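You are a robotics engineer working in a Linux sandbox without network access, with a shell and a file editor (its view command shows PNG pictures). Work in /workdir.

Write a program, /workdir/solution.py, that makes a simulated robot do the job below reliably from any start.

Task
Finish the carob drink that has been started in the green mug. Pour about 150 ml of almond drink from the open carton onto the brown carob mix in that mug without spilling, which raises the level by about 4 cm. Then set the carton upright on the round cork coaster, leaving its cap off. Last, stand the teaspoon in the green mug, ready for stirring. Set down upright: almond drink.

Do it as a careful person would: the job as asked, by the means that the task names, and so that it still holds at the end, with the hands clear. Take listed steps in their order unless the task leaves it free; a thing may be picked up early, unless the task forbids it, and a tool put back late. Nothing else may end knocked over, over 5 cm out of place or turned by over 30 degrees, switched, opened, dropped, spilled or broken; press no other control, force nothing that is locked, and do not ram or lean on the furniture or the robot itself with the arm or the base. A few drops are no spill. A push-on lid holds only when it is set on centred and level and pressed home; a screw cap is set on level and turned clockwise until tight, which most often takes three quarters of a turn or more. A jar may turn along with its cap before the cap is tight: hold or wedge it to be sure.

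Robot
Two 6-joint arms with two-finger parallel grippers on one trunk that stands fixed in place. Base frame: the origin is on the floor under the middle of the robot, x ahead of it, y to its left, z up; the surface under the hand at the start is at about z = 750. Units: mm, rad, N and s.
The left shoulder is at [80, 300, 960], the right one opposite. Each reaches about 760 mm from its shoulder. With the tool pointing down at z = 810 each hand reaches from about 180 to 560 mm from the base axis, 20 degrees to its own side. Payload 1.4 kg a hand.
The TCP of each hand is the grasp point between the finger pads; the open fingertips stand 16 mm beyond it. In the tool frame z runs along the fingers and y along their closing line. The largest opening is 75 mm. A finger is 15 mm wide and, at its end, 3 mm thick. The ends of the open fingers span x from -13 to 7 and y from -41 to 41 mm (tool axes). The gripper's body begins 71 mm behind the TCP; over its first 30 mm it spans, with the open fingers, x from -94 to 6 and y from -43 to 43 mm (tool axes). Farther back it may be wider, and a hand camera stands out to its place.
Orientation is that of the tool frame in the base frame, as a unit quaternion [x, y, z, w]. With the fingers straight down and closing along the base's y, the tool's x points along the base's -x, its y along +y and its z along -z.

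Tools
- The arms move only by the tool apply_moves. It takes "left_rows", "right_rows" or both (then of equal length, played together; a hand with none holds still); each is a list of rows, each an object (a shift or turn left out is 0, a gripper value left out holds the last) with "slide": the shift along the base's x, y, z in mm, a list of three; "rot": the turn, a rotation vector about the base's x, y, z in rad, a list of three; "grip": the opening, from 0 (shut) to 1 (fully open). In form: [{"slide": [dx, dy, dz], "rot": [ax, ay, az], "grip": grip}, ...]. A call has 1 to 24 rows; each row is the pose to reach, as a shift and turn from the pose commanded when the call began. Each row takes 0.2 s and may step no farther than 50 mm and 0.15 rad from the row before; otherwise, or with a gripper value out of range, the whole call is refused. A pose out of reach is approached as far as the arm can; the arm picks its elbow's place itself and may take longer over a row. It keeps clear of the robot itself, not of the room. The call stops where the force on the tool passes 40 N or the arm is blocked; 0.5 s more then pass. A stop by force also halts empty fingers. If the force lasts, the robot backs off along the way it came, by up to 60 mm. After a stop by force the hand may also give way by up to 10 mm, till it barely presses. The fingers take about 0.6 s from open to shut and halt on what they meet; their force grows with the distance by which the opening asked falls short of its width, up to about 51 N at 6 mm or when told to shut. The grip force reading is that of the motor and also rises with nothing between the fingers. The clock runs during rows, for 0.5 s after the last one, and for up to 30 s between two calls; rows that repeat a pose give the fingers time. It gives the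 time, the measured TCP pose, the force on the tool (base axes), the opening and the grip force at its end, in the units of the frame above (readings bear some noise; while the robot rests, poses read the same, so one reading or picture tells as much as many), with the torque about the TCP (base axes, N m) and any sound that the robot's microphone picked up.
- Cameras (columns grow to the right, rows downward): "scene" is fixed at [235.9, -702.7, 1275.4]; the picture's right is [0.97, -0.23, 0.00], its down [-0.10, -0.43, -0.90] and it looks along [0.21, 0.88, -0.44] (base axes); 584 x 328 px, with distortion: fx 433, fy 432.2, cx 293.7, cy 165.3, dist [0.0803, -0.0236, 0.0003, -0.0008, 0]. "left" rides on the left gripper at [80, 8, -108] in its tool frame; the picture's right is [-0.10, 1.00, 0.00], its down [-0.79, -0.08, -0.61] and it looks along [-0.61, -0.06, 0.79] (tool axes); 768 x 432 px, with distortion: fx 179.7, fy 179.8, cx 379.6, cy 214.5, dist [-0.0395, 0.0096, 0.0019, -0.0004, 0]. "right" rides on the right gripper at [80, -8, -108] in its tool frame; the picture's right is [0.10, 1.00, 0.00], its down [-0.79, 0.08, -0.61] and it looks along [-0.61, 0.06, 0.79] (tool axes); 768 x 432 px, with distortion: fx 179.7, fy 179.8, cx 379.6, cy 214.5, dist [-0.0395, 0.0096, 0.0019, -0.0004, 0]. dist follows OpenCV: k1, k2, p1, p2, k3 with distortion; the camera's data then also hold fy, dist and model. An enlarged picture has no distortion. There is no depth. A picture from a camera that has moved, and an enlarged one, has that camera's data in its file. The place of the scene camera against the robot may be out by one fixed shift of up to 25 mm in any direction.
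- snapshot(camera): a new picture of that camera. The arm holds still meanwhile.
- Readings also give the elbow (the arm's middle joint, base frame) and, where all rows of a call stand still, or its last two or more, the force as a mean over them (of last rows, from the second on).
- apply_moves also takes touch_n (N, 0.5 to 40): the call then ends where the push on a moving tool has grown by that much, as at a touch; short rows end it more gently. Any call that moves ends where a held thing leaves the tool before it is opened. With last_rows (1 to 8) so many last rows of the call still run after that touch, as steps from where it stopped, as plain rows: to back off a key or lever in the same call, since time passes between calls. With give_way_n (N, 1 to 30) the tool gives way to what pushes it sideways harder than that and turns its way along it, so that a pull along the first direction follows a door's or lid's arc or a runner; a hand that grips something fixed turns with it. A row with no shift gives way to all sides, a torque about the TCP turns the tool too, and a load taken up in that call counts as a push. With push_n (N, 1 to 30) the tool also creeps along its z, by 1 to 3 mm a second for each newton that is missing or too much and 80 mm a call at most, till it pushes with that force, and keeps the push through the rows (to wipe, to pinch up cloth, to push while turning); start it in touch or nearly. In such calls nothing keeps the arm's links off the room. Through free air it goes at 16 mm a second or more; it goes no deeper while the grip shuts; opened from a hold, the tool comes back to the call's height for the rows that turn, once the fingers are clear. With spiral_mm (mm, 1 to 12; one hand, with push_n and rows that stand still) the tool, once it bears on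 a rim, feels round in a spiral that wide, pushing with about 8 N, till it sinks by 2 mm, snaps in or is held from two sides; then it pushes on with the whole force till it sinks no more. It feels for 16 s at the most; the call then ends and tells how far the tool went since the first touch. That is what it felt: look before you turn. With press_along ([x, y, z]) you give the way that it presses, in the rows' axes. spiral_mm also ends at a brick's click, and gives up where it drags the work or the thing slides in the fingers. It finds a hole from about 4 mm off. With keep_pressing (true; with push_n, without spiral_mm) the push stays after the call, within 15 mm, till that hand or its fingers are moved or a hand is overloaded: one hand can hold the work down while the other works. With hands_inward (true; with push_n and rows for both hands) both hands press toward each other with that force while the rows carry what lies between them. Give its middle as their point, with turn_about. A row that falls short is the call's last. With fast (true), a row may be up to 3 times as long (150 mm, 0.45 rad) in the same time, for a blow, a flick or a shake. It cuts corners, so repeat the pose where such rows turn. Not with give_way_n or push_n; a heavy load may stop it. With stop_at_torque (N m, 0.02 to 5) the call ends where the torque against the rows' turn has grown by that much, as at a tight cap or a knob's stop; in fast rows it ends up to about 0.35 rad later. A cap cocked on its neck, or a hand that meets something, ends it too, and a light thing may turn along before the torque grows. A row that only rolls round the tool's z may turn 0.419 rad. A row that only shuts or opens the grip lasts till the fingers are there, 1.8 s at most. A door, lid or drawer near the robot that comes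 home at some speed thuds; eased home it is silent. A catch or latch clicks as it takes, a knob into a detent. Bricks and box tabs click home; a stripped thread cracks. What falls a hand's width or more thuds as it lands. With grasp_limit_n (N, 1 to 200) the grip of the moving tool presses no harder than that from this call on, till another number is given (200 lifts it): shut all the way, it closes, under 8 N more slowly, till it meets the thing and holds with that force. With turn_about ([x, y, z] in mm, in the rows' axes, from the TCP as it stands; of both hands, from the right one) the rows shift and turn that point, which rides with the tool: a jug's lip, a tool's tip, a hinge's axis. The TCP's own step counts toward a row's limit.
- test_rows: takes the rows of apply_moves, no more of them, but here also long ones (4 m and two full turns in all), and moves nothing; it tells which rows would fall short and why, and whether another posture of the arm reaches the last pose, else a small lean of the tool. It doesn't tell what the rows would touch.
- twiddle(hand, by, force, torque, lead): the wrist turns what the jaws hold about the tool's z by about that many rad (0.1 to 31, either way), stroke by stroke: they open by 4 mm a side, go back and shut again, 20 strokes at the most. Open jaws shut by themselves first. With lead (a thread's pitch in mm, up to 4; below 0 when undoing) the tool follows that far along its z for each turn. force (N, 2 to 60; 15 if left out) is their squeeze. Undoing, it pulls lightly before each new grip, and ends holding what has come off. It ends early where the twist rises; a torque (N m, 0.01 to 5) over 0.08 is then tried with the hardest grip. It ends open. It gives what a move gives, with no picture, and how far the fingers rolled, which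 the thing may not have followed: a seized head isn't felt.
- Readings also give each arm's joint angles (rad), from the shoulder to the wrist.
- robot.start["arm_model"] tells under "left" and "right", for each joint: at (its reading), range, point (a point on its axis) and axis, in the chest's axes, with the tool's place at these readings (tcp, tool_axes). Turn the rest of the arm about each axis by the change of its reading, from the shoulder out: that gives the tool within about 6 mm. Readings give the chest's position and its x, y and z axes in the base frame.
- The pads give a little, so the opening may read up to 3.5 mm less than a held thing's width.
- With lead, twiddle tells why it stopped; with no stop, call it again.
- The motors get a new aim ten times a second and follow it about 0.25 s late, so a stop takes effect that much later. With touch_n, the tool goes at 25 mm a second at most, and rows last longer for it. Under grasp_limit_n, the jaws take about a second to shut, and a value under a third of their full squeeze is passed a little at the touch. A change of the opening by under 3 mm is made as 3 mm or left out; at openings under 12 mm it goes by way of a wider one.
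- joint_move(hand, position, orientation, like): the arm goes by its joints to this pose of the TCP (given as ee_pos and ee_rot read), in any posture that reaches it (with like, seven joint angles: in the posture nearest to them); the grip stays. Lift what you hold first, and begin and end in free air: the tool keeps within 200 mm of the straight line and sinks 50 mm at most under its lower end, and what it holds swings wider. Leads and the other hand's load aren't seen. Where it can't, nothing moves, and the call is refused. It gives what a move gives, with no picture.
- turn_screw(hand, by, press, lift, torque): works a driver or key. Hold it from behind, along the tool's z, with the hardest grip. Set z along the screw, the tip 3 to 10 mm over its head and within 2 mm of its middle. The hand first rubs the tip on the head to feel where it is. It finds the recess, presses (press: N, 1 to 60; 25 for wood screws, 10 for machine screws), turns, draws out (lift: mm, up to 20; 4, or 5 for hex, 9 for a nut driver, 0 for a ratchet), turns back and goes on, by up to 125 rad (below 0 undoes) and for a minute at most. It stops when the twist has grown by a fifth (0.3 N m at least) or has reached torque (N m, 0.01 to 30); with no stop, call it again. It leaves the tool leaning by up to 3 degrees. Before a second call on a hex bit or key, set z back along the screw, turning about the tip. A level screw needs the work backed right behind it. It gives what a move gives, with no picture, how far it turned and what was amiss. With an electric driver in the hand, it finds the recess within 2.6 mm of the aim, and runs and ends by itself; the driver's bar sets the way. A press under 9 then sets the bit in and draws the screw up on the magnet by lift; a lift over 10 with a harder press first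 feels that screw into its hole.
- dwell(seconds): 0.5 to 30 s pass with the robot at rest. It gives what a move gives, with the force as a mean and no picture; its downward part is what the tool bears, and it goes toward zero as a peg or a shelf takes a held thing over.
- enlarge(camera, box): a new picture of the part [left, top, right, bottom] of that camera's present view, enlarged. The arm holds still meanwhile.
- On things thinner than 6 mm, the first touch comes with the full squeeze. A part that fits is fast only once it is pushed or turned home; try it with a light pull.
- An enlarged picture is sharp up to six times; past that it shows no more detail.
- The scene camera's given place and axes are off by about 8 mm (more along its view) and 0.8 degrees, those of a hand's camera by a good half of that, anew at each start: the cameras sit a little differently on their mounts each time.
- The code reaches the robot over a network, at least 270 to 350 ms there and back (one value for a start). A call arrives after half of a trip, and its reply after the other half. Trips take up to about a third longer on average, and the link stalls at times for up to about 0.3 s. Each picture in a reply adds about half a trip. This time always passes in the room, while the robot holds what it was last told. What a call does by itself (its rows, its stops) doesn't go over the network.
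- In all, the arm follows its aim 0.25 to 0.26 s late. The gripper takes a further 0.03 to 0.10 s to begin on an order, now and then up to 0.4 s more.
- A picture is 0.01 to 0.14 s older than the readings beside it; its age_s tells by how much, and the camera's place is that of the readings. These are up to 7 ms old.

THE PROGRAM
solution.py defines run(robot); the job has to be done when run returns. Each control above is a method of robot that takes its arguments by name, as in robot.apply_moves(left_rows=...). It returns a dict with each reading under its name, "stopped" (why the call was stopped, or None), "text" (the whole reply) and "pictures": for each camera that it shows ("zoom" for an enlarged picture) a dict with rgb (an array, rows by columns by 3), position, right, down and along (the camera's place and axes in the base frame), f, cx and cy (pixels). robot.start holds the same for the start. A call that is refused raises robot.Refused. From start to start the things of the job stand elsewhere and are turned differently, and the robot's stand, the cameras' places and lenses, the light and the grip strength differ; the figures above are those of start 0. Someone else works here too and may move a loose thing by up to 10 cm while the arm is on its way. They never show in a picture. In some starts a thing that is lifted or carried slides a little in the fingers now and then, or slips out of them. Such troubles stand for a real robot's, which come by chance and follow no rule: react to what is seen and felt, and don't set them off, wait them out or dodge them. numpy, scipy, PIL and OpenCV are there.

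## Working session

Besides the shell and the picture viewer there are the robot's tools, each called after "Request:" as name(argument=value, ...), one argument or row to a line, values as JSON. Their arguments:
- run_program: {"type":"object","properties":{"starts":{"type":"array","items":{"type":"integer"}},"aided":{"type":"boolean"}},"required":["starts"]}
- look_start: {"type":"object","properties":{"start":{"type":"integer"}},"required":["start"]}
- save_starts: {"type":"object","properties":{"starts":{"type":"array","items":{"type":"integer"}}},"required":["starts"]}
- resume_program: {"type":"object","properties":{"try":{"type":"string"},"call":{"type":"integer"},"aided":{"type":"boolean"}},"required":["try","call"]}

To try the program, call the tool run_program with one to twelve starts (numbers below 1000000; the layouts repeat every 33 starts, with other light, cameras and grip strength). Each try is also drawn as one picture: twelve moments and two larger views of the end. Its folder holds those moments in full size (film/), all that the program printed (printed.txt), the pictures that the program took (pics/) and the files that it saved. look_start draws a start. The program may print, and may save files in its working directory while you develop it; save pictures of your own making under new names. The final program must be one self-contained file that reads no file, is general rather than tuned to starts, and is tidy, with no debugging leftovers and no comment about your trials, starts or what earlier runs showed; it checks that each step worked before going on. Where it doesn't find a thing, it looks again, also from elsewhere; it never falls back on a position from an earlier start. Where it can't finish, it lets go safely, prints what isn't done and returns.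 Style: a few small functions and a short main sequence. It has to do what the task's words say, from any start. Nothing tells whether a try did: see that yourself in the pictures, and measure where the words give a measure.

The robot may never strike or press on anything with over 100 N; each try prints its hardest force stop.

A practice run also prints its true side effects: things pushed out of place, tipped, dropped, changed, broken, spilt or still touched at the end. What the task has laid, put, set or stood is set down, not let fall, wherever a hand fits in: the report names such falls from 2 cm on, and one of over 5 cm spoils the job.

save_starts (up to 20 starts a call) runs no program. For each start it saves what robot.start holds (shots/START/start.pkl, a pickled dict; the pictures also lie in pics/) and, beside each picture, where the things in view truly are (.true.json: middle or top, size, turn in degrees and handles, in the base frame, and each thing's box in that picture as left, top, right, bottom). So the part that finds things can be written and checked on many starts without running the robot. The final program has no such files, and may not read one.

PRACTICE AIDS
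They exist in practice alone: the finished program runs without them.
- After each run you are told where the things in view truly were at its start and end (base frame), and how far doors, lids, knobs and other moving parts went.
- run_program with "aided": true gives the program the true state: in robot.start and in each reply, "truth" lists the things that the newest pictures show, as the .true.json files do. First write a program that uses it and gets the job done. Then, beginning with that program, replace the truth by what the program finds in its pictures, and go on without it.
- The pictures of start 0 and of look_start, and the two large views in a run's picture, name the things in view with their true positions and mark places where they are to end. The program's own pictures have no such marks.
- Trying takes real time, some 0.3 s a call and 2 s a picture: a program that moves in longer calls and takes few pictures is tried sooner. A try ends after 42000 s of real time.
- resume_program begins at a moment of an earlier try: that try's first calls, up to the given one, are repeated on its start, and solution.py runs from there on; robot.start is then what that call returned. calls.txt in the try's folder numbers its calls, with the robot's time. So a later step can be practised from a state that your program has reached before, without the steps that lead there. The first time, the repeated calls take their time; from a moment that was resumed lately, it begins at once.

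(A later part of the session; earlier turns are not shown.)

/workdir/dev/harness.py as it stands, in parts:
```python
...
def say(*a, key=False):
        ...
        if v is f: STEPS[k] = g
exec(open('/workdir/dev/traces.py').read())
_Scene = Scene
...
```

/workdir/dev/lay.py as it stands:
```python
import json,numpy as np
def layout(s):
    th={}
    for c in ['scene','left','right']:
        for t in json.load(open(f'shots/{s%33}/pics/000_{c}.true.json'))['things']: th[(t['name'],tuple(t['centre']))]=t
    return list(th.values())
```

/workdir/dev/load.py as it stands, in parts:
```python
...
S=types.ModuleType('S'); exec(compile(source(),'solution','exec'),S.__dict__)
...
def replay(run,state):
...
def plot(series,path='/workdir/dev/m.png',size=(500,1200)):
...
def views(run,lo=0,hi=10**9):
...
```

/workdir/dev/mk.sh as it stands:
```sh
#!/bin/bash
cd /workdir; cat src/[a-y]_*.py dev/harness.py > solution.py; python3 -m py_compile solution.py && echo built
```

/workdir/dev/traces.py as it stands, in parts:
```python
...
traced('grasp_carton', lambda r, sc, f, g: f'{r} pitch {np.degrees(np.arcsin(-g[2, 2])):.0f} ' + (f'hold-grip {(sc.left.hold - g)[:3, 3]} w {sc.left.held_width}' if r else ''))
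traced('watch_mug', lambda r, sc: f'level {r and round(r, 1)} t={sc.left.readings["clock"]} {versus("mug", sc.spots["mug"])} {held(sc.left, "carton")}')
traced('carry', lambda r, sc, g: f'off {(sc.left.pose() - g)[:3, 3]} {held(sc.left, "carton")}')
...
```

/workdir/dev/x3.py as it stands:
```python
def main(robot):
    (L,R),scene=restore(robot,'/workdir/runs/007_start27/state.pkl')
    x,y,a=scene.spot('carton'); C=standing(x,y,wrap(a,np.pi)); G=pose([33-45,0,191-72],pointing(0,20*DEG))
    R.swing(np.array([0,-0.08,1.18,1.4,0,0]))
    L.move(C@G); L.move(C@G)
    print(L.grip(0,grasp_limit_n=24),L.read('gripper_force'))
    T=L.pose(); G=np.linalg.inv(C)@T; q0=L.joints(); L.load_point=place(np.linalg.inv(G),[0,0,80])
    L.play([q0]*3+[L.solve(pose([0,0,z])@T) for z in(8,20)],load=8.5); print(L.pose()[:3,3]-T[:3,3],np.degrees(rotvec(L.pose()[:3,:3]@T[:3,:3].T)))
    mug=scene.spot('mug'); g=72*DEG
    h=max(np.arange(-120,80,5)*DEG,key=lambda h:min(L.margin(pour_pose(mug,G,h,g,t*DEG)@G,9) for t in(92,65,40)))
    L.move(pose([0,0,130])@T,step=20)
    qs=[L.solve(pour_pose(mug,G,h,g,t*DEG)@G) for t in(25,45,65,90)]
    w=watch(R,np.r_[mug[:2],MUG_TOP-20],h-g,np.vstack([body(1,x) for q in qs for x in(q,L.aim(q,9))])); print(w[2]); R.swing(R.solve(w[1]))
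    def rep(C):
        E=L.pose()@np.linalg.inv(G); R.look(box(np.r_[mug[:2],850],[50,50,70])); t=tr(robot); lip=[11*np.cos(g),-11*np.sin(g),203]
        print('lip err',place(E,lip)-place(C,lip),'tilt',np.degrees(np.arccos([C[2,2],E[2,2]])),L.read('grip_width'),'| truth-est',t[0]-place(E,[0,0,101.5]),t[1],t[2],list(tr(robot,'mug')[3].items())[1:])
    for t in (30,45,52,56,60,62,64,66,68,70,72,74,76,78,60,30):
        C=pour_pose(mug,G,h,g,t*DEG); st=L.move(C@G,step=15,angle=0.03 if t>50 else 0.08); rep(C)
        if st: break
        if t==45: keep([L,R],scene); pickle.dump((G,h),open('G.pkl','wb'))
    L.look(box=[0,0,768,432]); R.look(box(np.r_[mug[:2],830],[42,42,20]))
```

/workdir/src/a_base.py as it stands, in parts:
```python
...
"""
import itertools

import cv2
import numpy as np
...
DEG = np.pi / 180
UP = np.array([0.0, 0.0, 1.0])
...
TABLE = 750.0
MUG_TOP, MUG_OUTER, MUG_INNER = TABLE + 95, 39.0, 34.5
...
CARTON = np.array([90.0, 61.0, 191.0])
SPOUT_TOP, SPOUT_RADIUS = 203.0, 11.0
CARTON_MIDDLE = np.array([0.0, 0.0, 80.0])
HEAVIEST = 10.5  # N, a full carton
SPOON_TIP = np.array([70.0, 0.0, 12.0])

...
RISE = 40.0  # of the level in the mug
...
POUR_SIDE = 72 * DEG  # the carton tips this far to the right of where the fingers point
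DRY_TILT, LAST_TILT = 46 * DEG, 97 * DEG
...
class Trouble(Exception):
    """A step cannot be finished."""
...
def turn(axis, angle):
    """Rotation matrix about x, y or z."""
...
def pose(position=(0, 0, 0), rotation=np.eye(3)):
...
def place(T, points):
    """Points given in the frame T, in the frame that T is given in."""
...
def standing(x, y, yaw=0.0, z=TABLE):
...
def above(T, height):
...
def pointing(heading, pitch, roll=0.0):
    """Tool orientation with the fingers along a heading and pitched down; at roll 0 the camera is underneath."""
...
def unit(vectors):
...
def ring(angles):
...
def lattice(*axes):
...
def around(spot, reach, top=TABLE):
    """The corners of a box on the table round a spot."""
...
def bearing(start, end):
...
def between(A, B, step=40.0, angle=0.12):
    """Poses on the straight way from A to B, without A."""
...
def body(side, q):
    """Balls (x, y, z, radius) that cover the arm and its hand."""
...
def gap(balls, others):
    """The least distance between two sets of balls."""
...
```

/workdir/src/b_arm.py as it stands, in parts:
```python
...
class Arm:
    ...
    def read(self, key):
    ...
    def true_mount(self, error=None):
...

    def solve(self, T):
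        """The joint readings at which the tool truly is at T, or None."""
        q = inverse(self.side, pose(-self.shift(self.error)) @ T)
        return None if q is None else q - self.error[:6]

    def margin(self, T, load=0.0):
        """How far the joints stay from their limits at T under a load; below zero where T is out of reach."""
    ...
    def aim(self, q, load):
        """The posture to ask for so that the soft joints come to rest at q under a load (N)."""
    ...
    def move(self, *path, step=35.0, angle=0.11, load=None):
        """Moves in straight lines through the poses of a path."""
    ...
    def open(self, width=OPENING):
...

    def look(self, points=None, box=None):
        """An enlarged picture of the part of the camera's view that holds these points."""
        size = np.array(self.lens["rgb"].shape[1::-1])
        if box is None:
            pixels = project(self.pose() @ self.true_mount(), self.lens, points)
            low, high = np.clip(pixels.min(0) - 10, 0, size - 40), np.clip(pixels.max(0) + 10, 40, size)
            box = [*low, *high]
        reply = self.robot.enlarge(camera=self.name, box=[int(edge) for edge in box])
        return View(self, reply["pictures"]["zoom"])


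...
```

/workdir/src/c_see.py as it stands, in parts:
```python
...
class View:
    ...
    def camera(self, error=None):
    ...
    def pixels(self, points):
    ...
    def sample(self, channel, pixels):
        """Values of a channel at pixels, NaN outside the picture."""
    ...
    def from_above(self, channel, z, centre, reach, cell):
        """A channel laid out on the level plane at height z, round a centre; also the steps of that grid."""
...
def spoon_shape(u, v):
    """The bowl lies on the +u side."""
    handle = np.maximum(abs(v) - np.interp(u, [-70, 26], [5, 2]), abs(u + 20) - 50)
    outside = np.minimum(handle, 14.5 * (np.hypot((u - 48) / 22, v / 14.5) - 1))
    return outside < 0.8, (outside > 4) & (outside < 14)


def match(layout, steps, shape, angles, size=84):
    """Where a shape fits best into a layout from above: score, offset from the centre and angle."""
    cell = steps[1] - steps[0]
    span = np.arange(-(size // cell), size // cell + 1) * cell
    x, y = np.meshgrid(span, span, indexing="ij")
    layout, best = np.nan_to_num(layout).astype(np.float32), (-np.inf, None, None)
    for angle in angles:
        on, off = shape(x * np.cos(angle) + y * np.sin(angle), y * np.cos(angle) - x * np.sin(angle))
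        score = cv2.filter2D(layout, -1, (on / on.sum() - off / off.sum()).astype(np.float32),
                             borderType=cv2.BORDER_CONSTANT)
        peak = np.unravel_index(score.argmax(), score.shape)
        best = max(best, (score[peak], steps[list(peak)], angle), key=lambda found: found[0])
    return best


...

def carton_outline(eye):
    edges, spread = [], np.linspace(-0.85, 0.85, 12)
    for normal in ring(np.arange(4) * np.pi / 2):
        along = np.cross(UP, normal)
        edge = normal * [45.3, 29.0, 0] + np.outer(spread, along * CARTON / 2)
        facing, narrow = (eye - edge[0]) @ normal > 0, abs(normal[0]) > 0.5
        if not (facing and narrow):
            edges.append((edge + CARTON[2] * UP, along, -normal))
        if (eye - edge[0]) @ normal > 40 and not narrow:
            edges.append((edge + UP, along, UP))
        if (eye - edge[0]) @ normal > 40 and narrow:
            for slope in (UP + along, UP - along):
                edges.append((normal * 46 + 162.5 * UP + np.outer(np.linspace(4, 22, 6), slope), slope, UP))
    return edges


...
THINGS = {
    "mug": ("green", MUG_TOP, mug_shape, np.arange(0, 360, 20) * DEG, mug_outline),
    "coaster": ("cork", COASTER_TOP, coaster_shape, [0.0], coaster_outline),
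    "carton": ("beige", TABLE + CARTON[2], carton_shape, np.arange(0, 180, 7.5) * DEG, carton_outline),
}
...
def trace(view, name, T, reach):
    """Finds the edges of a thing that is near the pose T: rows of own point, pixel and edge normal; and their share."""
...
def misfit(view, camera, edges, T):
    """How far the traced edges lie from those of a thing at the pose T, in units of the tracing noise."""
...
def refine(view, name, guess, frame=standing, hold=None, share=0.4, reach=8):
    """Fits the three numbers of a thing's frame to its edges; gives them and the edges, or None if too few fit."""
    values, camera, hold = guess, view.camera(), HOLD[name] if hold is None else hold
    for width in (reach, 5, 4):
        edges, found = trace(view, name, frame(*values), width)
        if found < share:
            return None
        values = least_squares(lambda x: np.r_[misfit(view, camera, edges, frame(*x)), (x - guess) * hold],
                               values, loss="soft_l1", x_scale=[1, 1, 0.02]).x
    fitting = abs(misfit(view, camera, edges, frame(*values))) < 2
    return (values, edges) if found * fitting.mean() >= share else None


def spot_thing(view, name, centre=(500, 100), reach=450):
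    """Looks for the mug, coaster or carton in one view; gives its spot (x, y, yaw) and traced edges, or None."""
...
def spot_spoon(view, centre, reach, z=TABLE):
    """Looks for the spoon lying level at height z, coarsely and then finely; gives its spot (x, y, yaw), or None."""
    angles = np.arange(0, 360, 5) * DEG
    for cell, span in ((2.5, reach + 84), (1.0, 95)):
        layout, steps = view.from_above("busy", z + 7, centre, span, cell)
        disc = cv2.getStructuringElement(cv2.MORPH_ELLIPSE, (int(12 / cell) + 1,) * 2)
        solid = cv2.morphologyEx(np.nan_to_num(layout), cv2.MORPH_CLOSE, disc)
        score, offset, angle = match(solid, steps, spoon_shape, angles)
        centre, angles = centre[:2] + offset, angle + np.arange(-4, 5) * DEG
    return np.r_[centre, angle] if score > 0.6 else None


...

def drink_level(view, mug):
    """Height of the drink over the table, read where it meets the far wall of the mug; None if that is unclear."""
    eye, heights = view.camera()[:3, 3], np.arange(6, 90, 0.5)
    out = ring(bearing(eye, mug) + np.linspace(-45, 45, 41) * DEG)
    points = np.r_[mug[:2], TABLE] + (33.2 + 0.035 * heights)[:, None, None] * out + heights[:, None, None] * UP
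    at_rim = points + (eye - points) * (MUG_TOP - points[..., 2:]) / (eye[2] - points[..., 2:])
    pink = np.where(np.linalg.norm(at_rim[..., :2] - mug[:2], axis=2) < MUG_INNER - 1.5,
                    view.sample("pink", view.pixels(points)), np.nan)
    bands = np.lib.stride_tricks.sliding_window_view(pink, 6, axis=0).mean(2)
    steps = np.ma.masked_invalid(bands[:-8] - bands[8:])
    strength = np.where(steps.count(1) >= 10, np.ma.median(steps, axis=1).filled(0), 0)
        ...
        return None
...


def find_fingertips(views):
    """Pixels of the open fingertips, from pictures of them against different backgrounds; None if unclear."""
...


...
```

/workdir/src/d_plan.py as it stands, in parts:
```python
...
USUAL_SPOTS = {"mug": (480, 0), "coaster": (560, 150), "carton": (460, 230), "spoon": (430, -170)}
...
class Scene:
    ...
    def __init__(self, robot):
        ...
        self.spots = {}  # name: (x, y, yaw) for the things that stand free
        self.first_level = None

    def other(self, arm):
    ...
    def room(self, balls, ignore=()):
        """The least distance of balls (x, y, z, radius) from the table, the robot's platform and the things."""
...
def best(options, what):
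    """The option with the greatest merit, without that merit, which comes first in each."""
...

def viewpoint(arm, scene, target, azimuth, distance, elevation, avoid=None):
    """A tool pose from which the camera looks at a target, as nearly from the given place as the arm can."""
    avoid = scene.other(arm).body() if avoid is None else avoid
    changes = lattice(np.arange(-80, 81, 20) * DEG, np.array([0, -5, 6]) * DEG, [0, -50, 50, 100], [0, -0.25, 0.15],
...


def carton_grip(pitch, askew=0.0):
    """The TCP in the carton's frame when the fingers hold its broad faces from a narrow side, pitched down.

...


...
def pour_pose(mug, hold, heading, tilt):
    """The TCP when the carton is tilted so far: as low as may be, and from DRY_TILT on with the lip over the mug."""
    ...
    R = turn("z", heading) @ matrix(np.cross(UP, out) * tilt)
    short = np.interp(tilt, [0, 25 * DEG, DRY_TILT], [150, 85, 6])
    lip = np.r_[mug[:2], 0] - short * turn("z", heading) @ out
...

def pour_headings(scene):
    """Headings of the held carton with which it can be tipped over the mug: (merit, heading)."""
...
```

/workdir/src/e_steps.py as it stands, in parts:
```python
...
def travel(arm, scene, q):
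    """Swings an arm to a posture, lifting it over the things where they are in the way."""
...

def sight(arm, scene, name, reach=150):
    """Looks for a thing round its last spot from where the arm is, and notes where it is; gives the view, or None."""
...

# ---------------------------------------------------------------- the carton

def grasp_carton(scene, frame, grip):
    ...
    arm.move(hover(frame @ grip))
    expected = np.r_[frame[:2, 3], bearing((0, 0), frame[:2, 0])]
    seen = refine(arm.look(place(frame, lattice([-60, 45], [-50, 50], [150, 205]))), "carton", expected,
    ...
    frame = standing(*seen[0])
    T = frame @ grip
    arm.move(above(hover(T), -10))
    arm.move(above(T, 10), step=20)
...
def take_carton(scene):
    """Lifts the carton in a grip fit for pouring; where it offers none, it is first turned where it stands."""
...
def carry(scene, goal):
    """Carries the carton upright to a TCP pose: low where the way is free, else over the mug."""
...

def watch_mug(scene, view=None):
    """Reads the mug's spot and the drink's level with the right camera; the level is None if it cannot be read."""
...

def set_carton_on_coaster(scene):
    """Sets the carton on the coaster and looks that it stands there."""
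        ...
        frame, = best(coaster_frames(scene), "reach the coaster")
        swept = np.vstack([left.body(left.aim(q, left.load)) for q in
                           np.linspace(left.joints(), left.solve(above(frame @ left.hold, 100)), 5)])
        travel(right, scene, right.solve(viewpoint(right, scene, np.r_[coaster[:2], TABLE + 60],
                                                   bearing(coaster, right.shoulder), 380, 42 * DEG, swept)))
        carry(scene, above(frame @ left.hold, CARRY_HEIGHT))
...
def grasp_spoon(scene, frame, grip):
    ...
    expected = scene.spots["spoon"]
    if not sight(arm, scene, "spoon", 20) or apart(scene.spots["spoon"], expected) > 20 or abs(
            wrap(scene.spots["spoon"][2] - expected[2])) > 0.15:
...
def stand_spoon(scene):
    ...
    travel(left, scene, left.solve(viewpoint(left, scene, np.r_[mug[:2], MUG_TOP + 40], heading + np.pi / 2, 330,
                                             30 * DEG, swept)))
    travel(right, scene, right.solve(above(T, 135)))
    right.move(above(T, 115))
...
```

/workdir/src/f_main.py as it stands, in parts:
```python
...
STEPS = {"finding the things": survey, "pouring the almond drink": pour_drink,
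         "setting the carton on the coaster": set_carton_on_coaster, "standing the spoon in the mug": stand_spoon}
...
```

View /workdir/dev/m.png

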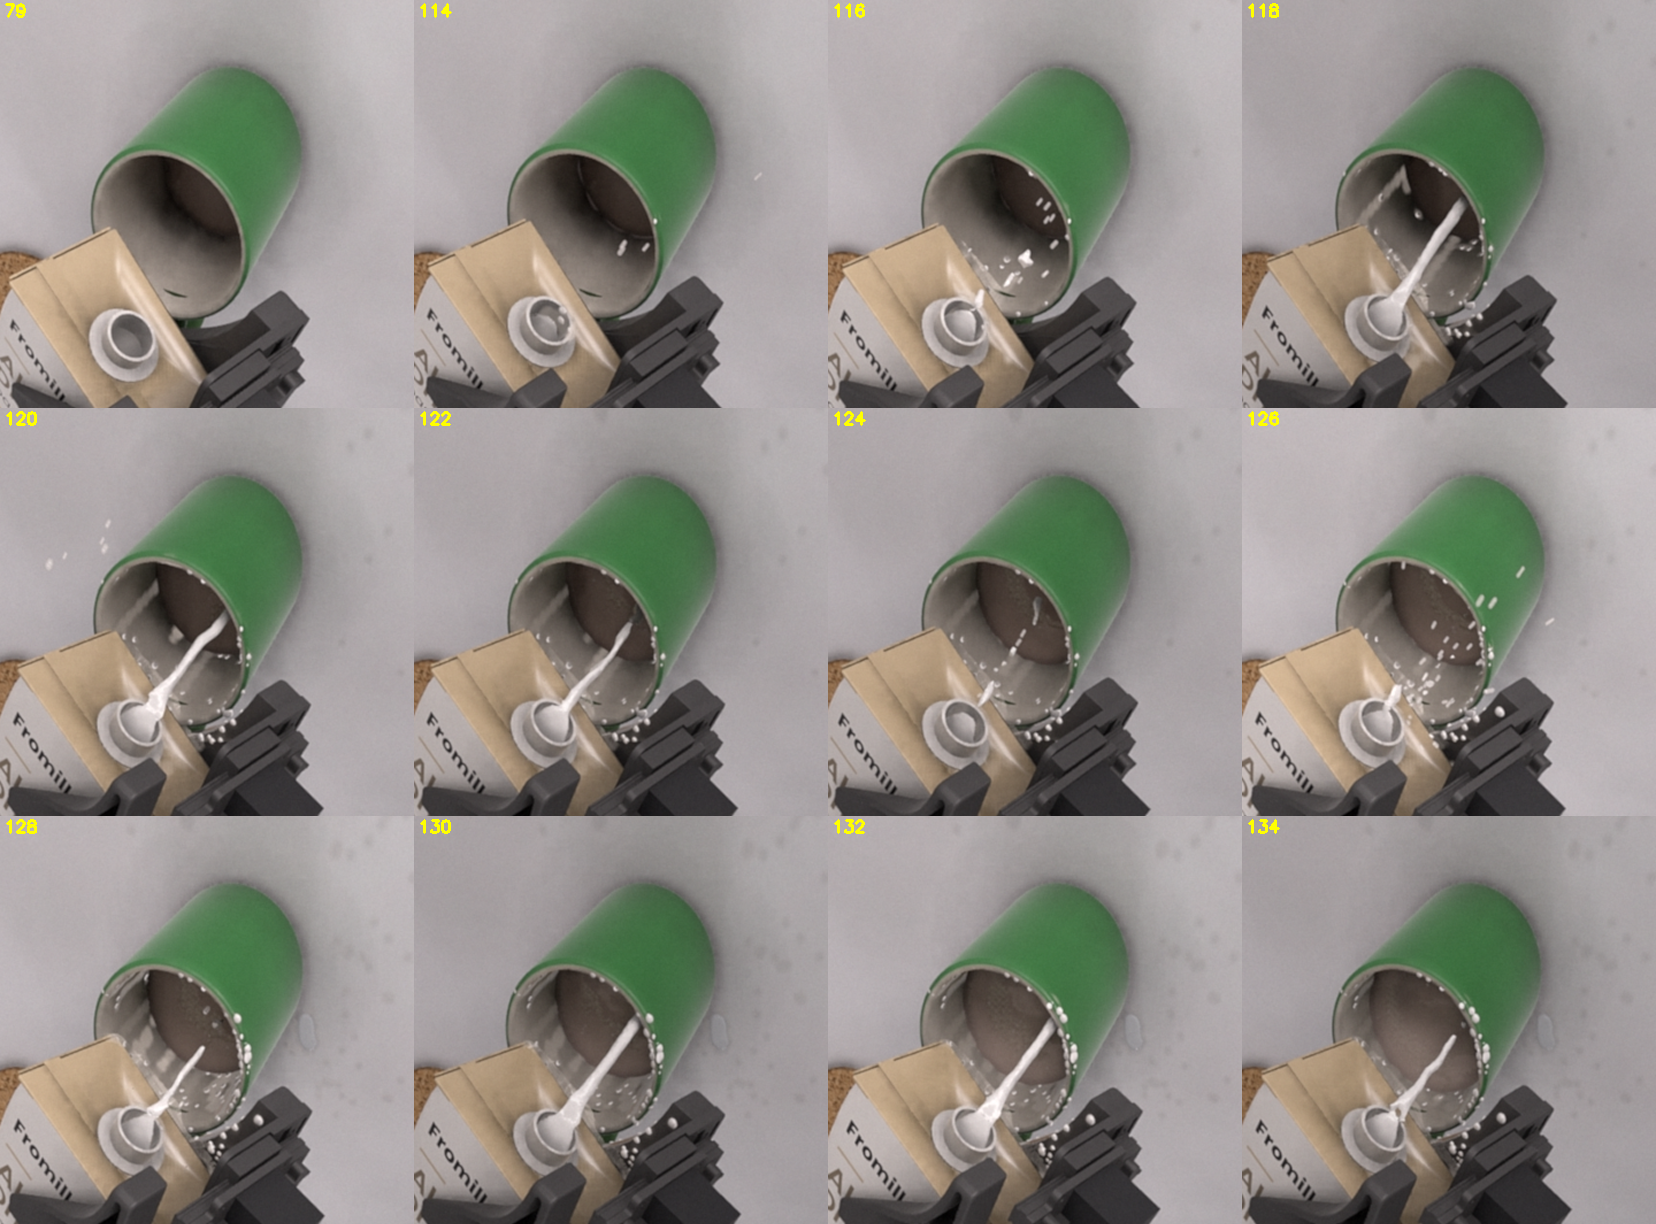

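```bash
cd /workdir; python3 - <<'E'
p='/workdir/src/c_see.py'; s=open(p).read()
s=s.replace('''        facing, narrow = (eye - edge[0]) @ normal > 0, abs(normal[0]) > 0.5
        if not (facing and narrow):
            edges.append((edge + CARTON[2] * UP, along, -normal))
        if (eye - edge[0]) @ normal > 40 and not narrow:
            edges.append((edge + UP, along, UP))
        if (eye - edge[0]) @ normal > 40 and narrow:
            for slope in (UP + along, UP - along):
                edges.append((normal * 46 + 162.5 * UP + np.outer(np.linspace(4, 22, 6), slope), slope, UP))
''','''        facing, narrow = (eye - edge[0]) @ normal, abs(normal[0]) > 0.5
        if eye[2] > CARTON[2] + 8 and not (facing > 0 and narrow):
            edges.append((edge + CARTON[2] * UP, along, -normal))
        if facing > 25 and not narrow:
            edges.append((edge + UP, along, UP))
        if facing > 25 and narrow:
            edges += [(normal * 46 + 162.5 * UP + np.outer(np.linspace(4, 24, 8), slope), slope, UP)
                      for slope in (UP + along, UP - along)]
            if eye[2] < CARTON[2]:
                edges.append((edge + CARTON[2] * UP, along, -UP))
''')
s=s.replace('''def carton_outline(eye):
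''','''def carton_outline(eye):
    """The beige parts: the top, the foot of the broad faces and the flap folded down on the narrow faces."""
''')
open(p,'w').write(s)
E
cat > dev/t.py <<'E'
from load import *
globals().update({k:v for k,v in S.__dict__.items() if not k.startswith('__')})
np.set_printoptions(precision=1,suppress=True,linewidth=200)
V,P=views('012',28,139); true=P[28].true['carton']
arms,stands,W=replay('runs/007_start27','runs/007_start27/state.pkl')
for v in (V[31],V[40],W[29],W[31],W[33]):
    r=refine(v,'carton',np.r_[true[:2]+3,0],frame=lambda x,y,z:standing(x,y,true[2],TABLE+z),hold=[0.1,0.1,0.1],share=0.4,reach=16)
    print('eye z',v.camera()[2,3].round(),r and (r[0]-true*[1,1,0],len(r[1])))
mug=P[90].spots['mug']; eye=V[90].camera()[:3,3]
def opening(v):
    lay,st=v.from_above('light',MUG_TOP,mug,30,0.5); x,y=np.meshgrid(st,st,indexing='ij'); d=unit((eye-mug)[:2])
    return lay[(np.hypot(x,y)<30)&(x*d[0]+y*d[1]>0)]
ref=opening(V[88])
print([(i,round(100*(opening(V[i])-ref>0.3).mean(),1),round(100*(opening(V[i])-ref>0.6).mean(),1)) for i in V if 106<i<136])
out=ring(np.array(-POUR_SIDE))
for pitch,depth,drop in ((18,34,72),(18,26,85),(18,24,95),(12,30,95),(26,30,68),(30,28,66)):
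    G=pose([depth-45,0,191-drop],pointing(0,pitch*DEG)); row=[]
    for t in (60,70,78,84,90):
        C=pour_pose(np.zeros(3),G,0,t*DEG)@np.linalg.inv(G); row.append(place(C,out*11+203*UP)[2]-MUG_TOP)
    print(pitch,depth,drop,np.array(row))
E
python3 dev/t.py
```

```text
eye z 930.0 (array([0.5, 3.1, 2.2]), 28)
eye z 932.0 (array([0.1, 3.2, 2.6]), 28)
eye z 960.0 (array([3.2, 1.8, 0.4]), 38)
eye z 905.0 (array([1.9, 2.1, 1.6]), 28)
eye z 903.0 (array([1.9, 2.2, 1.7]), 28)
[(108, np.float64(1.3), np.float64(0.0)), (110, np.float64(0.3), np.float64(0.0)), (112, np.float64(0.4), np.float64(0.0)), (114, np.float64(2.3), np.float64(1.5)), (116, np.float64(6.8), np.float64(4.2)), (118, np.float64(27.2), np.float64(19.4)), (120, np.float64(33.0), np.float64(14.8)), (122, np.float64(32.4), np.float64(11.5)), (124, np.float64(43.1), np.float64(17.0)), (126, np.float64(54.6), np.float64(25.3)), (128, np.float64(60.6), np.float64(27.0)), (130, np.float64(53.7), np.float64(28.3)), (132, np.float64(70.3), np.float64(39.0)), (134, np.float64(68.7), np.float64(36.1))]
18 34 72 [79.4 60.5 50.2 46.7 43.4]
18 26 85 [79.4 60.5 50.2 46.7 43.4]
18 24 95 [79.4 60.5 50.2 46.7 43.4]
12 30 95 [79.4 60.5 50.2 46.7 43.4]
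26 30 68 [79.4 60.5 50.2 46.7 48.2]
30 28 66 [79.4 60.5 50.2 46.7 49.9]
```

```bash
cd /workdir; python3 dev/pics.py 012 47,49,139,141,144,151,154,158,160 3 0.75
```

```text
(no output)
```

View /workdir/dev/m.png

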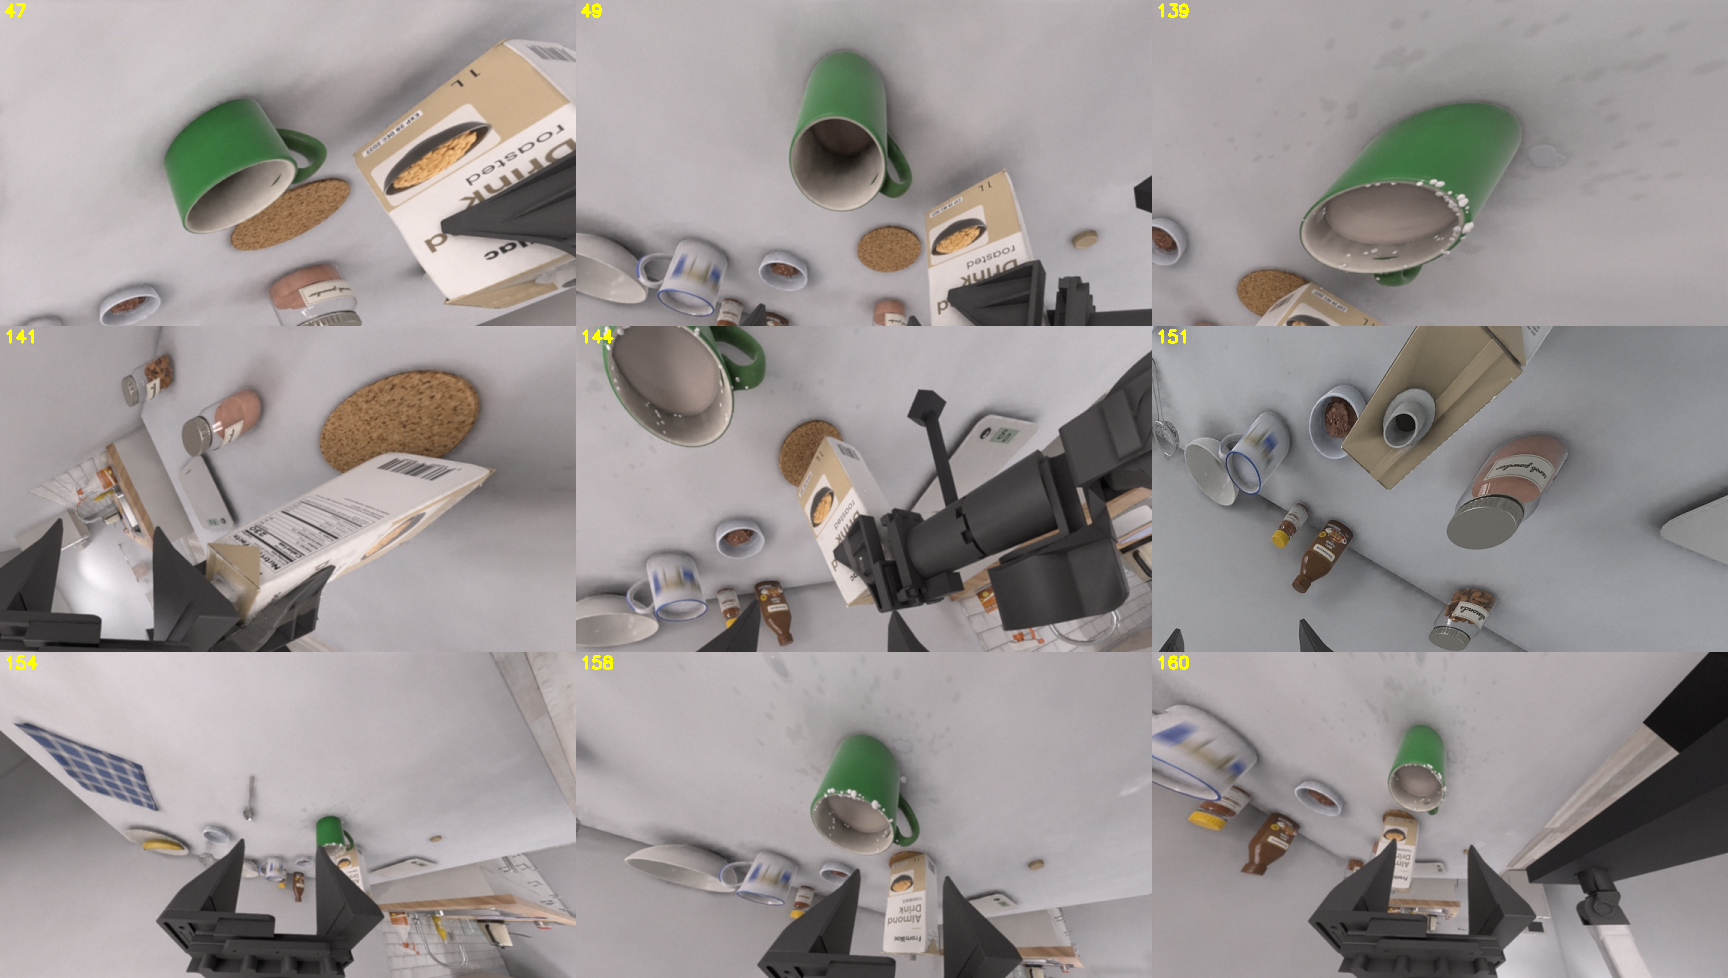

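```bash
cd /workdir; cat > dev/t.py <<'E'
from load import *
globals().update({k:v for k,v in S.__dict__.items() if not k.startswith('__')})
np.set_printoptions(precision=2,suppress=True,linewidth=200)
V,P=views('012',40,139)
v=V[47]; c=P[47].spots['mug']; m=match(*v.from_above('green',MUG_TOP,c,210,3),mug_shape,THINGS['mug'][3]); print(m); g=np.r_[c[:2]+m[1],0]
e,f=trace(v,'mug',standing(*g),8); print(f,misfit(v,v.camera(),e,standing(*g)).round(0)); print(refine(v,'mug',c) is not None)
def prof(view,mug):
    eye, heights = view.camera()[:3, 3], np.arange(6, 90, 0.5)
    out = ring(bearing(eye, mug) + np.linspace(-45, 45, 41) * DEG)
    points = np.r_[mug[:2], TABLE] + (33.2 + 0.035 * heights)[:, None, None] * out + heights[:, None, None] * UP
    at_rim = points + (eye - points) * (MUG_TOP - points[..., 2:]) / (eye[2] - points[..., 2:])
    ok=np.linalg.norm(at_rim[..., :2] - mug[:2], axis=2) < MUG_INNER - 1.5
    return heights,{c:np.nanmedian(np.where(ok,view.sample(c,view.pixels(points)),np.nan),axis=1) for c in('pink','light')}
import warnings; warnings.simplefilter('ignore')
import cv2
R=[prof(V[i],P[i].spots['mug']) for i in (51,77,79,118,122,130,134)]
cv2.imwrite('dev/m.png',np.vstack([plot([(h,p[c]) for h,p in R],None,(330,1100)) for c in('pink','light')]))
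E
python3 dev/t.py
```

```text
(np.float32(0.9182095), array([0, 0]), np.float64(3.839724354387525))
0.9423076923076923 [ 4.  4.  3.  3.  2.  2.  2.  2.  1.  1.  1.  0.  0. -0. -1. -1. -2. -3. -3. -3. -2. -2. -1. -1. -1. -1. -0. -0.  0.  0.  1.  1.  1.  2. -2. -3. -3. -3.  5. -6.  3.  4.  4.  4.  4.  4.  4.  3.  4.]
True
```

View /workdir/dev/m.png

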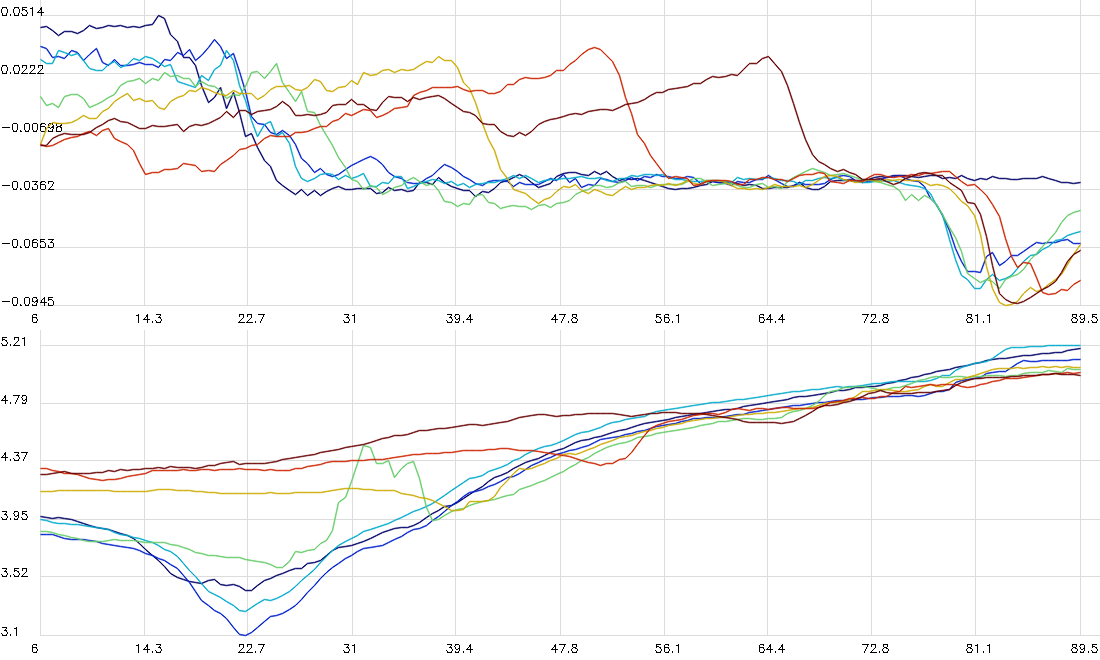

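```bash
cd /workdir; python3 - <<'E'
def edit(p,*pairs):
    s=open(p).read()
    for a,b in zip(pairs[::2],pairs[1::2]):
        if isinstance(a,tuple):
            i=s.index(a[0]); j=s.index(a[1],i+1); s=s[:i]+b+s[j:]
        else:
            assert a in s,a; s=s.replace(a,b)
    open(p,'w').write(s)
import inspect
open('/workdir/dev/ed.py','w').write('''def edit(p,*pairs):
    p='/workdir/'+p; s=open(p).read()
    for a,b in zip(pairs[::2],pairs[1::2]):
        if isinstance(a,tuple):
            i=s.index(a[0]); j=s.index(a[1],i+1) if a[1] else len(s); s=s[:i]+b+s[j:]
        else:
            assert a in s,a; s=s.replace(a,b)
    open(p,'w').write(s)
''')
edit('src/a_base.py','import itertools\n','import itertools\nimport time\n',
'CARTON_MIDDLE = np.array([0.0, 0.0, 80.0])\n','CARTON_MIDDLE = np.array([0.0, 0.0, 80.0])\nCARTON_BALLS = np.array([[x, 0, z, 42.0] for x in (-18, 18) for z in (25, 72, 120, 168)])\n')
edit('src/b_arm.py','''    def solve(self, T):''','''    def bulk(self, q=None):
        """Balls that cover the arm together with the carton, if it holds that."""
        if self.hold is None or self.name != "left":
            return self.body(q)
        carton = place(self.pose(q) @ np.linalg.inv(self.hold), CARTON_BALLS[:, :3])
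        return np.vstack([self.body(q), np.c_[carton, CARTON_BALLS[:, 3]]])

    def solve(self, T):''',
'''    def look(self, points=None''','''    def sees(self, point):
        """Whether a point is well within the camera's view, on the side that the fingers leave free."""
        x, y, z = place(np.linalg.inv(self.pose() @ self.true_mount()), point)
        return abs(x) < 1.6 * z and -1.05 * z < y < 0.05 * z

    def look(self, points=None''')
edit('src/c_see.py','frame(*values))) < 2','frame(*values))) < 3',
'def match(layout, steps, shape, angles, size=84):','def match(layout, steps, shape, angles, strictness=1.0):',
'span = np.arange(-(size // cell), size // cell + 1) * cell','span = np.arange(-(90 // cell), 90 // cell + 1) * cell',
'(on / on.sum() - off / off.sum())','(on / on.sum() - strictness * off / off.sum())',
'(outside > 4) & (outside < 14)','(outside > 5) & (outside < 20)',
'for cell, span in ((2.5, reach + 84), (1.0, 95)):','for cell, span in ((2.5, reach + 90), (1.0, 100)):',
'match(solid, steps, spoon_shape, angles)','match(solid, steps, spoon_shape, angles, strictness=1.7)',
'''def drink_level(view, mug):
    """Height of the drink over the table, read where it meets the far wall of the mug; None if that is unclear."""
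    eye, heights = view.camera()[:3, 3], np.arange(6, 90, 0.5)
''','''def drink_level(view, mug, lowest, highest):
    """Height of the drink over the table, read where it meets the far wall of the mug; None if that is unclear."""
    eye, heights = view.camera()[:3, 3], np.arange(lowest - 3, highest + 4, 0.5)
''','''def find_fingertips''','''def mug_mouth(view, mug):
    """Brightness over the near half of the mug's opening, where a stream shows against the dark inside."""
    points = lattice(np.arange(0, 30, 0.5), np.arange(-30, 30, 0.5), [0])
    mouth = standing(mug[0], mug[1], bearing(mug, view.camera()[:2, 3]), MUG_TOP)
    return view.sample("light", view.pixels(place(mouth, points[np.linalg.norm(points, axis=1) < 30])))


def find_fingertips''')
edit('src/d_plan.py',('def viewpoint','def carton_grip'),'''def viewpoint(arm, scene, target, azimuth, distance, elevations, avoid=None):
    """A tool pose from which the camera has a free view of a target, as nearly from the given place as the arm can."""
    avoid = scene.other(arm).bulk() if avoid is None else avoid
    changes = lattice(np.arange(-80, 81, 20) * DEG, (np.array(elevations) - elevations[0]) * DEG,
                      [0, -50, 60, 130, 200], [0, -0.22], [0, -0.4, 0.4, -0.75, 0.75], [0, -0.6, 0.6])
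    for turned, raised, farther, nod, pan, roll in changes[np.argsort(abs(changes) @ [1.4, 3, 0.006, 1, 1.5, 0.3])]:
        heading, pitch = azimuth + turned + np.pi, elevations[0] * DEG + raised
        eye = target - (distance + farther) * pointing(heading, pitch)[:, 2]
        R = pointing(heading, pitch, roll) @ turn("x", pan) @ turn("y", 0.11 - nod)
        T = pose(eye - R @ arm.mount[:3, 3], R)
        if arm.margin(T) > 0.08:
            balls, line = arm.body(arm.solve(T)), np.c_[np.linspace(eye, target, 16)[:-4], np.full(12, 15.0)]
            if gap(balls, avoid) > 50 and scene.room(balls) > 35 and min(gap(line, avoid), scene.room(line)) > 0:
                return T
    raise Trouble(f"the {arm.name} camera finds no place to look from")


''','[150, 85, 6]','[150, 85, 10]')
edit('src/e_steps.py','scene.other(arm).body()','scene.other(arm).bulk()',
('def sight(','# ---------------------------------------------------------------- the carton'),'''def sight(arm, scene, name, centre, reach=110):
    """Looks for a thing round a centre from where the arm is, and notes its spot; gives the view, or None."""
    if name == "spoon":
        view = arm.look(around(centre, reach + 60))
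        spot = spot_spoon(view, centre, reach)
    else:
        view = arm.look(around(centre, reach + 30, THINGS[name][1]))
        spot, _ = spot_thing(view, name, centre, reach + 70) or (None, None)
    if spot is None:
        return None
    scene.spots[name] = spot
    return view


def find(arm, scene, name):
    """Looks for a thing where it was last, then all round and from other sides; gives its spot and the view."""
    target = np.r_[scene.spots.get(name, USUAL_SPOTS[name])[:2], THINGS[name][1] if name in THINGS else TABLE]
    for aside, distance in ((0, 270 if name in scene.spots else 330), (0.7, 350), (-0.7, 350), (0, 420)):
        T = viewpoint(arm, scene, target, bearing(target, arm.shoulder) + aside, distance, (55, 48, 62, 40, 33))
        travel(arm, scene, arm.solve(T))
        for centre in (target, *(target + 160 * ring(np.arange(0, 360, 60) * DEG))):
            view = arm.sees(centre) and sight(arm, scene, name, centre)
            if view:
                return scene.spots[name], view
    raise Trouble(f"the {name} was not found")


''',
('    expected = np.r_[frame[:2, 3]','    T = frame @ grip\n    arm.move(above(hover'),'''    seen = refine(arm.look(place(frame, lattice([-60, 45], [-50, 50], [150, 205]))), "carton", np.zeros(3),
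                  lambda *shift: frame @ pose(shift), hold=[0.2, 0.1, 0.2], reach=16)
    if seen is None or np.linalg.norm(seen[0]) > 18:
        return False
    frame = frame @ pose(seen[0])
''',
('def watch_mug','def set_carton_on_coaster'),'''def watch_mug(scene, last=None):
    """Reads the mug's spot, and the level near its last value, with the right camera; gives level (or None) and view."""
    mug = scene.spots["mug"]
    view = scene.right.look(np.vstack([around(mug, 52, MUG_TOP), np.r_[mug[:2], MUG_TOP + 90]]))
    seen = refine(view, "mug", mug)
    if seen is None:
        return None, view
    scene.spots["mug"] = seen[0]
    return drink_level(view, seen[0], *((10, 48) if last is None else (last - 5, min(last + 15, 78)))), view


def tip(scene, heading, start, end, pace):
    """Changes the carton's tilt, by about pace in each row."""
    tilts = np.linspace(start, end, int(abs(end - start) / pace + 0.99) + 1)[1:]
    scene.left.move(*[pour_pose(scene.spots["mug"], scene.left.hold, heading, tilt) for tilt in tilts], angle=0.125)


def run_stream(scene, heading):
    """Tips the carton on until a full stream runs, and keeps that up until the level is about to reach its goal.

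    A thin stream breaks up into stray drops, so the steps are brisk until the stream shows, and never go back.
    """
    arm, tilt, rate = scene.left, DRY_TILT, 0.0
    level, view = watch_mug(scene, scene.level)
    dark, first = mug_mouth(view, scene.spots["mug"]), level
    try:
        while level is not None and tilt < LAST_TILT:
            scene.level, clock = level, arm.readings["clock"]
            tilt += (np.clip(3.3 - 0.5 * rate, 0.3, 2.5) if rate else 3.5) * DEG
            arm.move(pour_pose(scene.spots["mug"], arm.hold, heading, tilt))
            level, view = watch_mug(scene, level)
            if level is None:
                break
            risen = (level - scene.level) / (arm.readings["clock"] - clock)
            if rate and risen < 0.3:
                break
            if rate or level > first + 3 or np.mean(mug_mouth(view, scene.spots["mug"]) > dark + 0.45) > 0.12:
                rate = risen if rate else max(risen, 4.0)
                scene.level, time_left = level, (scene.goal - level) / rate - 0.6
                if time_left < 1.4:
                    return time.sleep(max(time_left, 0))
    finally:
        if arm.hold is not None:
            tip(scene, heading, tilt, DRY_TILT, 6.5 * DEG)
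            tip(scene, heading, DRY_TILT, 0, 4 * DEG)


def get_ready_to_pour(scene):
    """Chooses the way to tip the carton and puts the right camera where it looks into the mug; gives the heading."""
    left, right, mug = scene.left, scene.right, scene.spots["mug"]
    heading, = best(pour_headings(scene), "tip the carton over the mug")
    poses = [pour_pose(mug, left.hold, heading, tilt) for tilt in np.linspace(0, LAST_TILT, 6)]
    postures = [left.solve(T) for T in between(left.pose(), poses[0], 80, 0.4) + poses]
    swept = np.vstack([left.bulk(left.aim(q, load)) for q in postures if q is not None for load in (0, left.load)])
    travel(right, scene, right.solve(viewpoint(right, scene, np.r_[mug[:2], MUG_TOP - 20], heading - POUR_SIDE, 330,
                                               (53, 49, 57), swept)))
    return heading


def pour_drink(scene):
    """Pours until the level in the mug has risen by RISE."""
    take_carton(scene)
    for _ in range(6):
        heading = get_ready_to_pour(scene)
        level, _ = watch_mug(scene, scene.level)
        if level is None:
            find(scene.right, scene, "mug")
            continue
        scene.level, scene.goal = level, scene.goal or level + RISE
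        if level < scene.goal - 5:
            carry(scene, pour_pose(scene.spots["mug"], scene.left.hold, heading, 0))
            if watch_mug(scene, level)[0] is not None:
                tip(scene, heading, 0, DRY_TILT, 3 * DEG)
                run_stream(scene, heading)
            level, _ = watch_mug(scene, scene.level)
        if level is not None and level >= scene.goal - 5:
            return
    raise Trouble("the level in the mug did not come right")


''',
'left.body(left.aim(q, left.load)) for q in\n','left.bulk(left.aim(q, left.load)) for q in\n',
'380, 42 * DEG, swept','400, (40, 33, 48), swept','''330,
                                             30 * DEG, swept''','''330,
                                             (30, 38, 46), swept''',
'sight(arm, scene, "spoon", 20)','sight(arm, scene, "spoon", expected, 30)')
edit('src/d_plan.py','self.first_level = None','self.level = self.goal = None  # of the drink in the mug')
edit('dev/traces.py',"lambda r, sc: f'level {r and round(r, 1)}","lambda r, sc, *a: f'level {r[0] and round(r[0], 1)}")
open('dev/traces.py','a').write('''_match = match
def match(layout, steps, shape, *a, **k):
    r = _match(layout, steps, shape, *a, **k)
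    if shape is spoon_shape and steps[1] - steps[0] == 1: say(f'spoon score {r[0]:.2f}')
    return r
if os.path.exists('/workdir/dev/only.txt'):
    for k in list(STEPS):
        if STEPS[k].__name__ not in open('/workdir/dev/only.txt').read().split(): del STEPS[k]
''')
E
echo "survey stand_spoon" > dev/only.txt; dev/mk.sh
```

```text
built
```

Request:
run_program(
  starts=[4,27],
  aided=true,
)

```text
start 4: the program ran to its end; ended at 170 s after 100 calls; force stops 0; side effects: none; picture: runs/013_start4/film.png
truly, at the start (base frame, mm): almond drink carton middle [483.0, 290.0, 851.0], turned 126.0 degrees; mug middle [407.0, -12.0, 797.0], turned -97.0 degrees; coaster middle [450.0, 131.0, 753.0], turned 176.0 degrees; teaspoon middle [250.0, -225.0, 757.0], turned 164.0 degrees; lid middle [350.0, 370.0, 755.0], turned -90.0 degrees; small dish middle [635.0, -345.0, 763.0], turned -90.0 degrees; kitchen scale tare button middle [472.0, 491.0, 769.0], slid to -0.0 (shut 0.0, open 2.0); napkin middle [561.0, -526.0, 752.0], its own corners [[489.0, -441.0, 751.0], [486.0, -453.0, 752.0], [494.0, -450.0, 753.0], [496.0, -449.0, 755.0]], 27% lying open; lid middle [635.0, 275.0, 849.0], turned -75.0 degrees; carob jar middle [635.0, 275.0, 801.0], turned -75.0 degrees; kitchen scale middle [555.0, 550.0, 759.0], turned -87.0 degrees; painted mug middle [750.0, -98.0, 801.0], turned -90.0 degrees
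truly, at the end (base frame, mm): almond drink carton middle [483.0, 290.0, 851.0], turned 126.0 degrees; mug middle [407.0, -12.0, 797.0], turned -97.0 degrees; coaster middle [450.0, 131.0, 753.0], turned 176.0 degrees; teaspoon middle [425.0, 19.0, 819.0], turned -139.0 degrees; lid middle [350.0, 370.0, 755.0], turned -90.0 degrees; kitchen scale tare button middle [472.0, 491.0, 769.0], slid to -0.0 (shut 0.0, open 2.0)
truly, parts that move: kitchen scale tare button slides from 0 (shut) to 2 (open) mm: -0 at the start, -0 to -0 on the way, -0 at the end
[65] !! stopped stopped in row 3 (right hand): the held thing left the tool; the commanded pose is now the measured one
stand_spoon: the right hand lost what it held
[68] !! right hand out of reach, approached as far as the arm can row 3 (row 3: joint 4 at its end (1 is at the shoulder); short by 5.0 mm and 0.0 rad)
Done: the drink is poured, the carton is on the coaster and the spoon stands in the mug.

start 27: the program ran to its end; ended at 189 s after 119 calls; force stops 0; side effects: none; picture: runs/013_start27/film.png
truly, at the start (base frame, mm): almond drink carton middle [476.0, 183.0, 851.0], turned -10.0 degrees; mug middle [503.0, 33.0, 797.0], turned 102.0 degrees; coaster middle [609.0, 192.0, 753.0], turned 27.0 degrees; teaspoon middle [526.0, -219.0, 757.0], turned 7.0 degrees; lid middle [400.0, 370.0, 755.0], turned -90.0 degrees; kitchen scale tare button middle [522.0, 491.0, 769.0], slid to -0.0 (shut 0.0, open 2.0); lid middle [724.0, 325.0, 849.0], turned -75.0 degrees; napkin middle [611.0, -526.0, 752.0], its own corners [[539.0, -441.0, 751.0], [536.0, -453.0, 752.0], [544.0, -450.0, 753.0], [546.0, -449.0, 755.0]], 27% lying open; carob jar middle [724.0, 325.0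, 801.0], turned -75.0 degrees; small dish middle [724.0, -295.0, 763.0], turned -90.0 degrees; kitchen scale middle [605.0, 550.0, 759.0], turned -87.0 degrees; small dish middle [764.0, 90.0, 763.0], turned -90.0 degrees
truly, at the end (base frame, mm): almond drink carton middle [476.0, 183.0, 851.0], turned -10.0 degrees; mug middle [503.0, 33.0, 797.0], turned 102.0 degrees; coaster middle [609.0, 192.0, 753.0], turned 27.0 degrees; teaspoon middle [523.0, 32.0, 822.0], turned -150.0 degrees; lid middle [400.0, 370.0, 755.0], turned -90.0 degrees; kitchen scale tare button middle [522.0, 491.0, 769.0], slid to -0.0 (shut 0.0, open 2.0)
truly, parts that move: kitchen scale tare button slides from 0 (shut) to 2 (open) mm: -0 at the start, -0 to -0 on the way, -0 at the end
Done: the drink is poured, the carton is on the coaster and the spoon stands in the mug.
```

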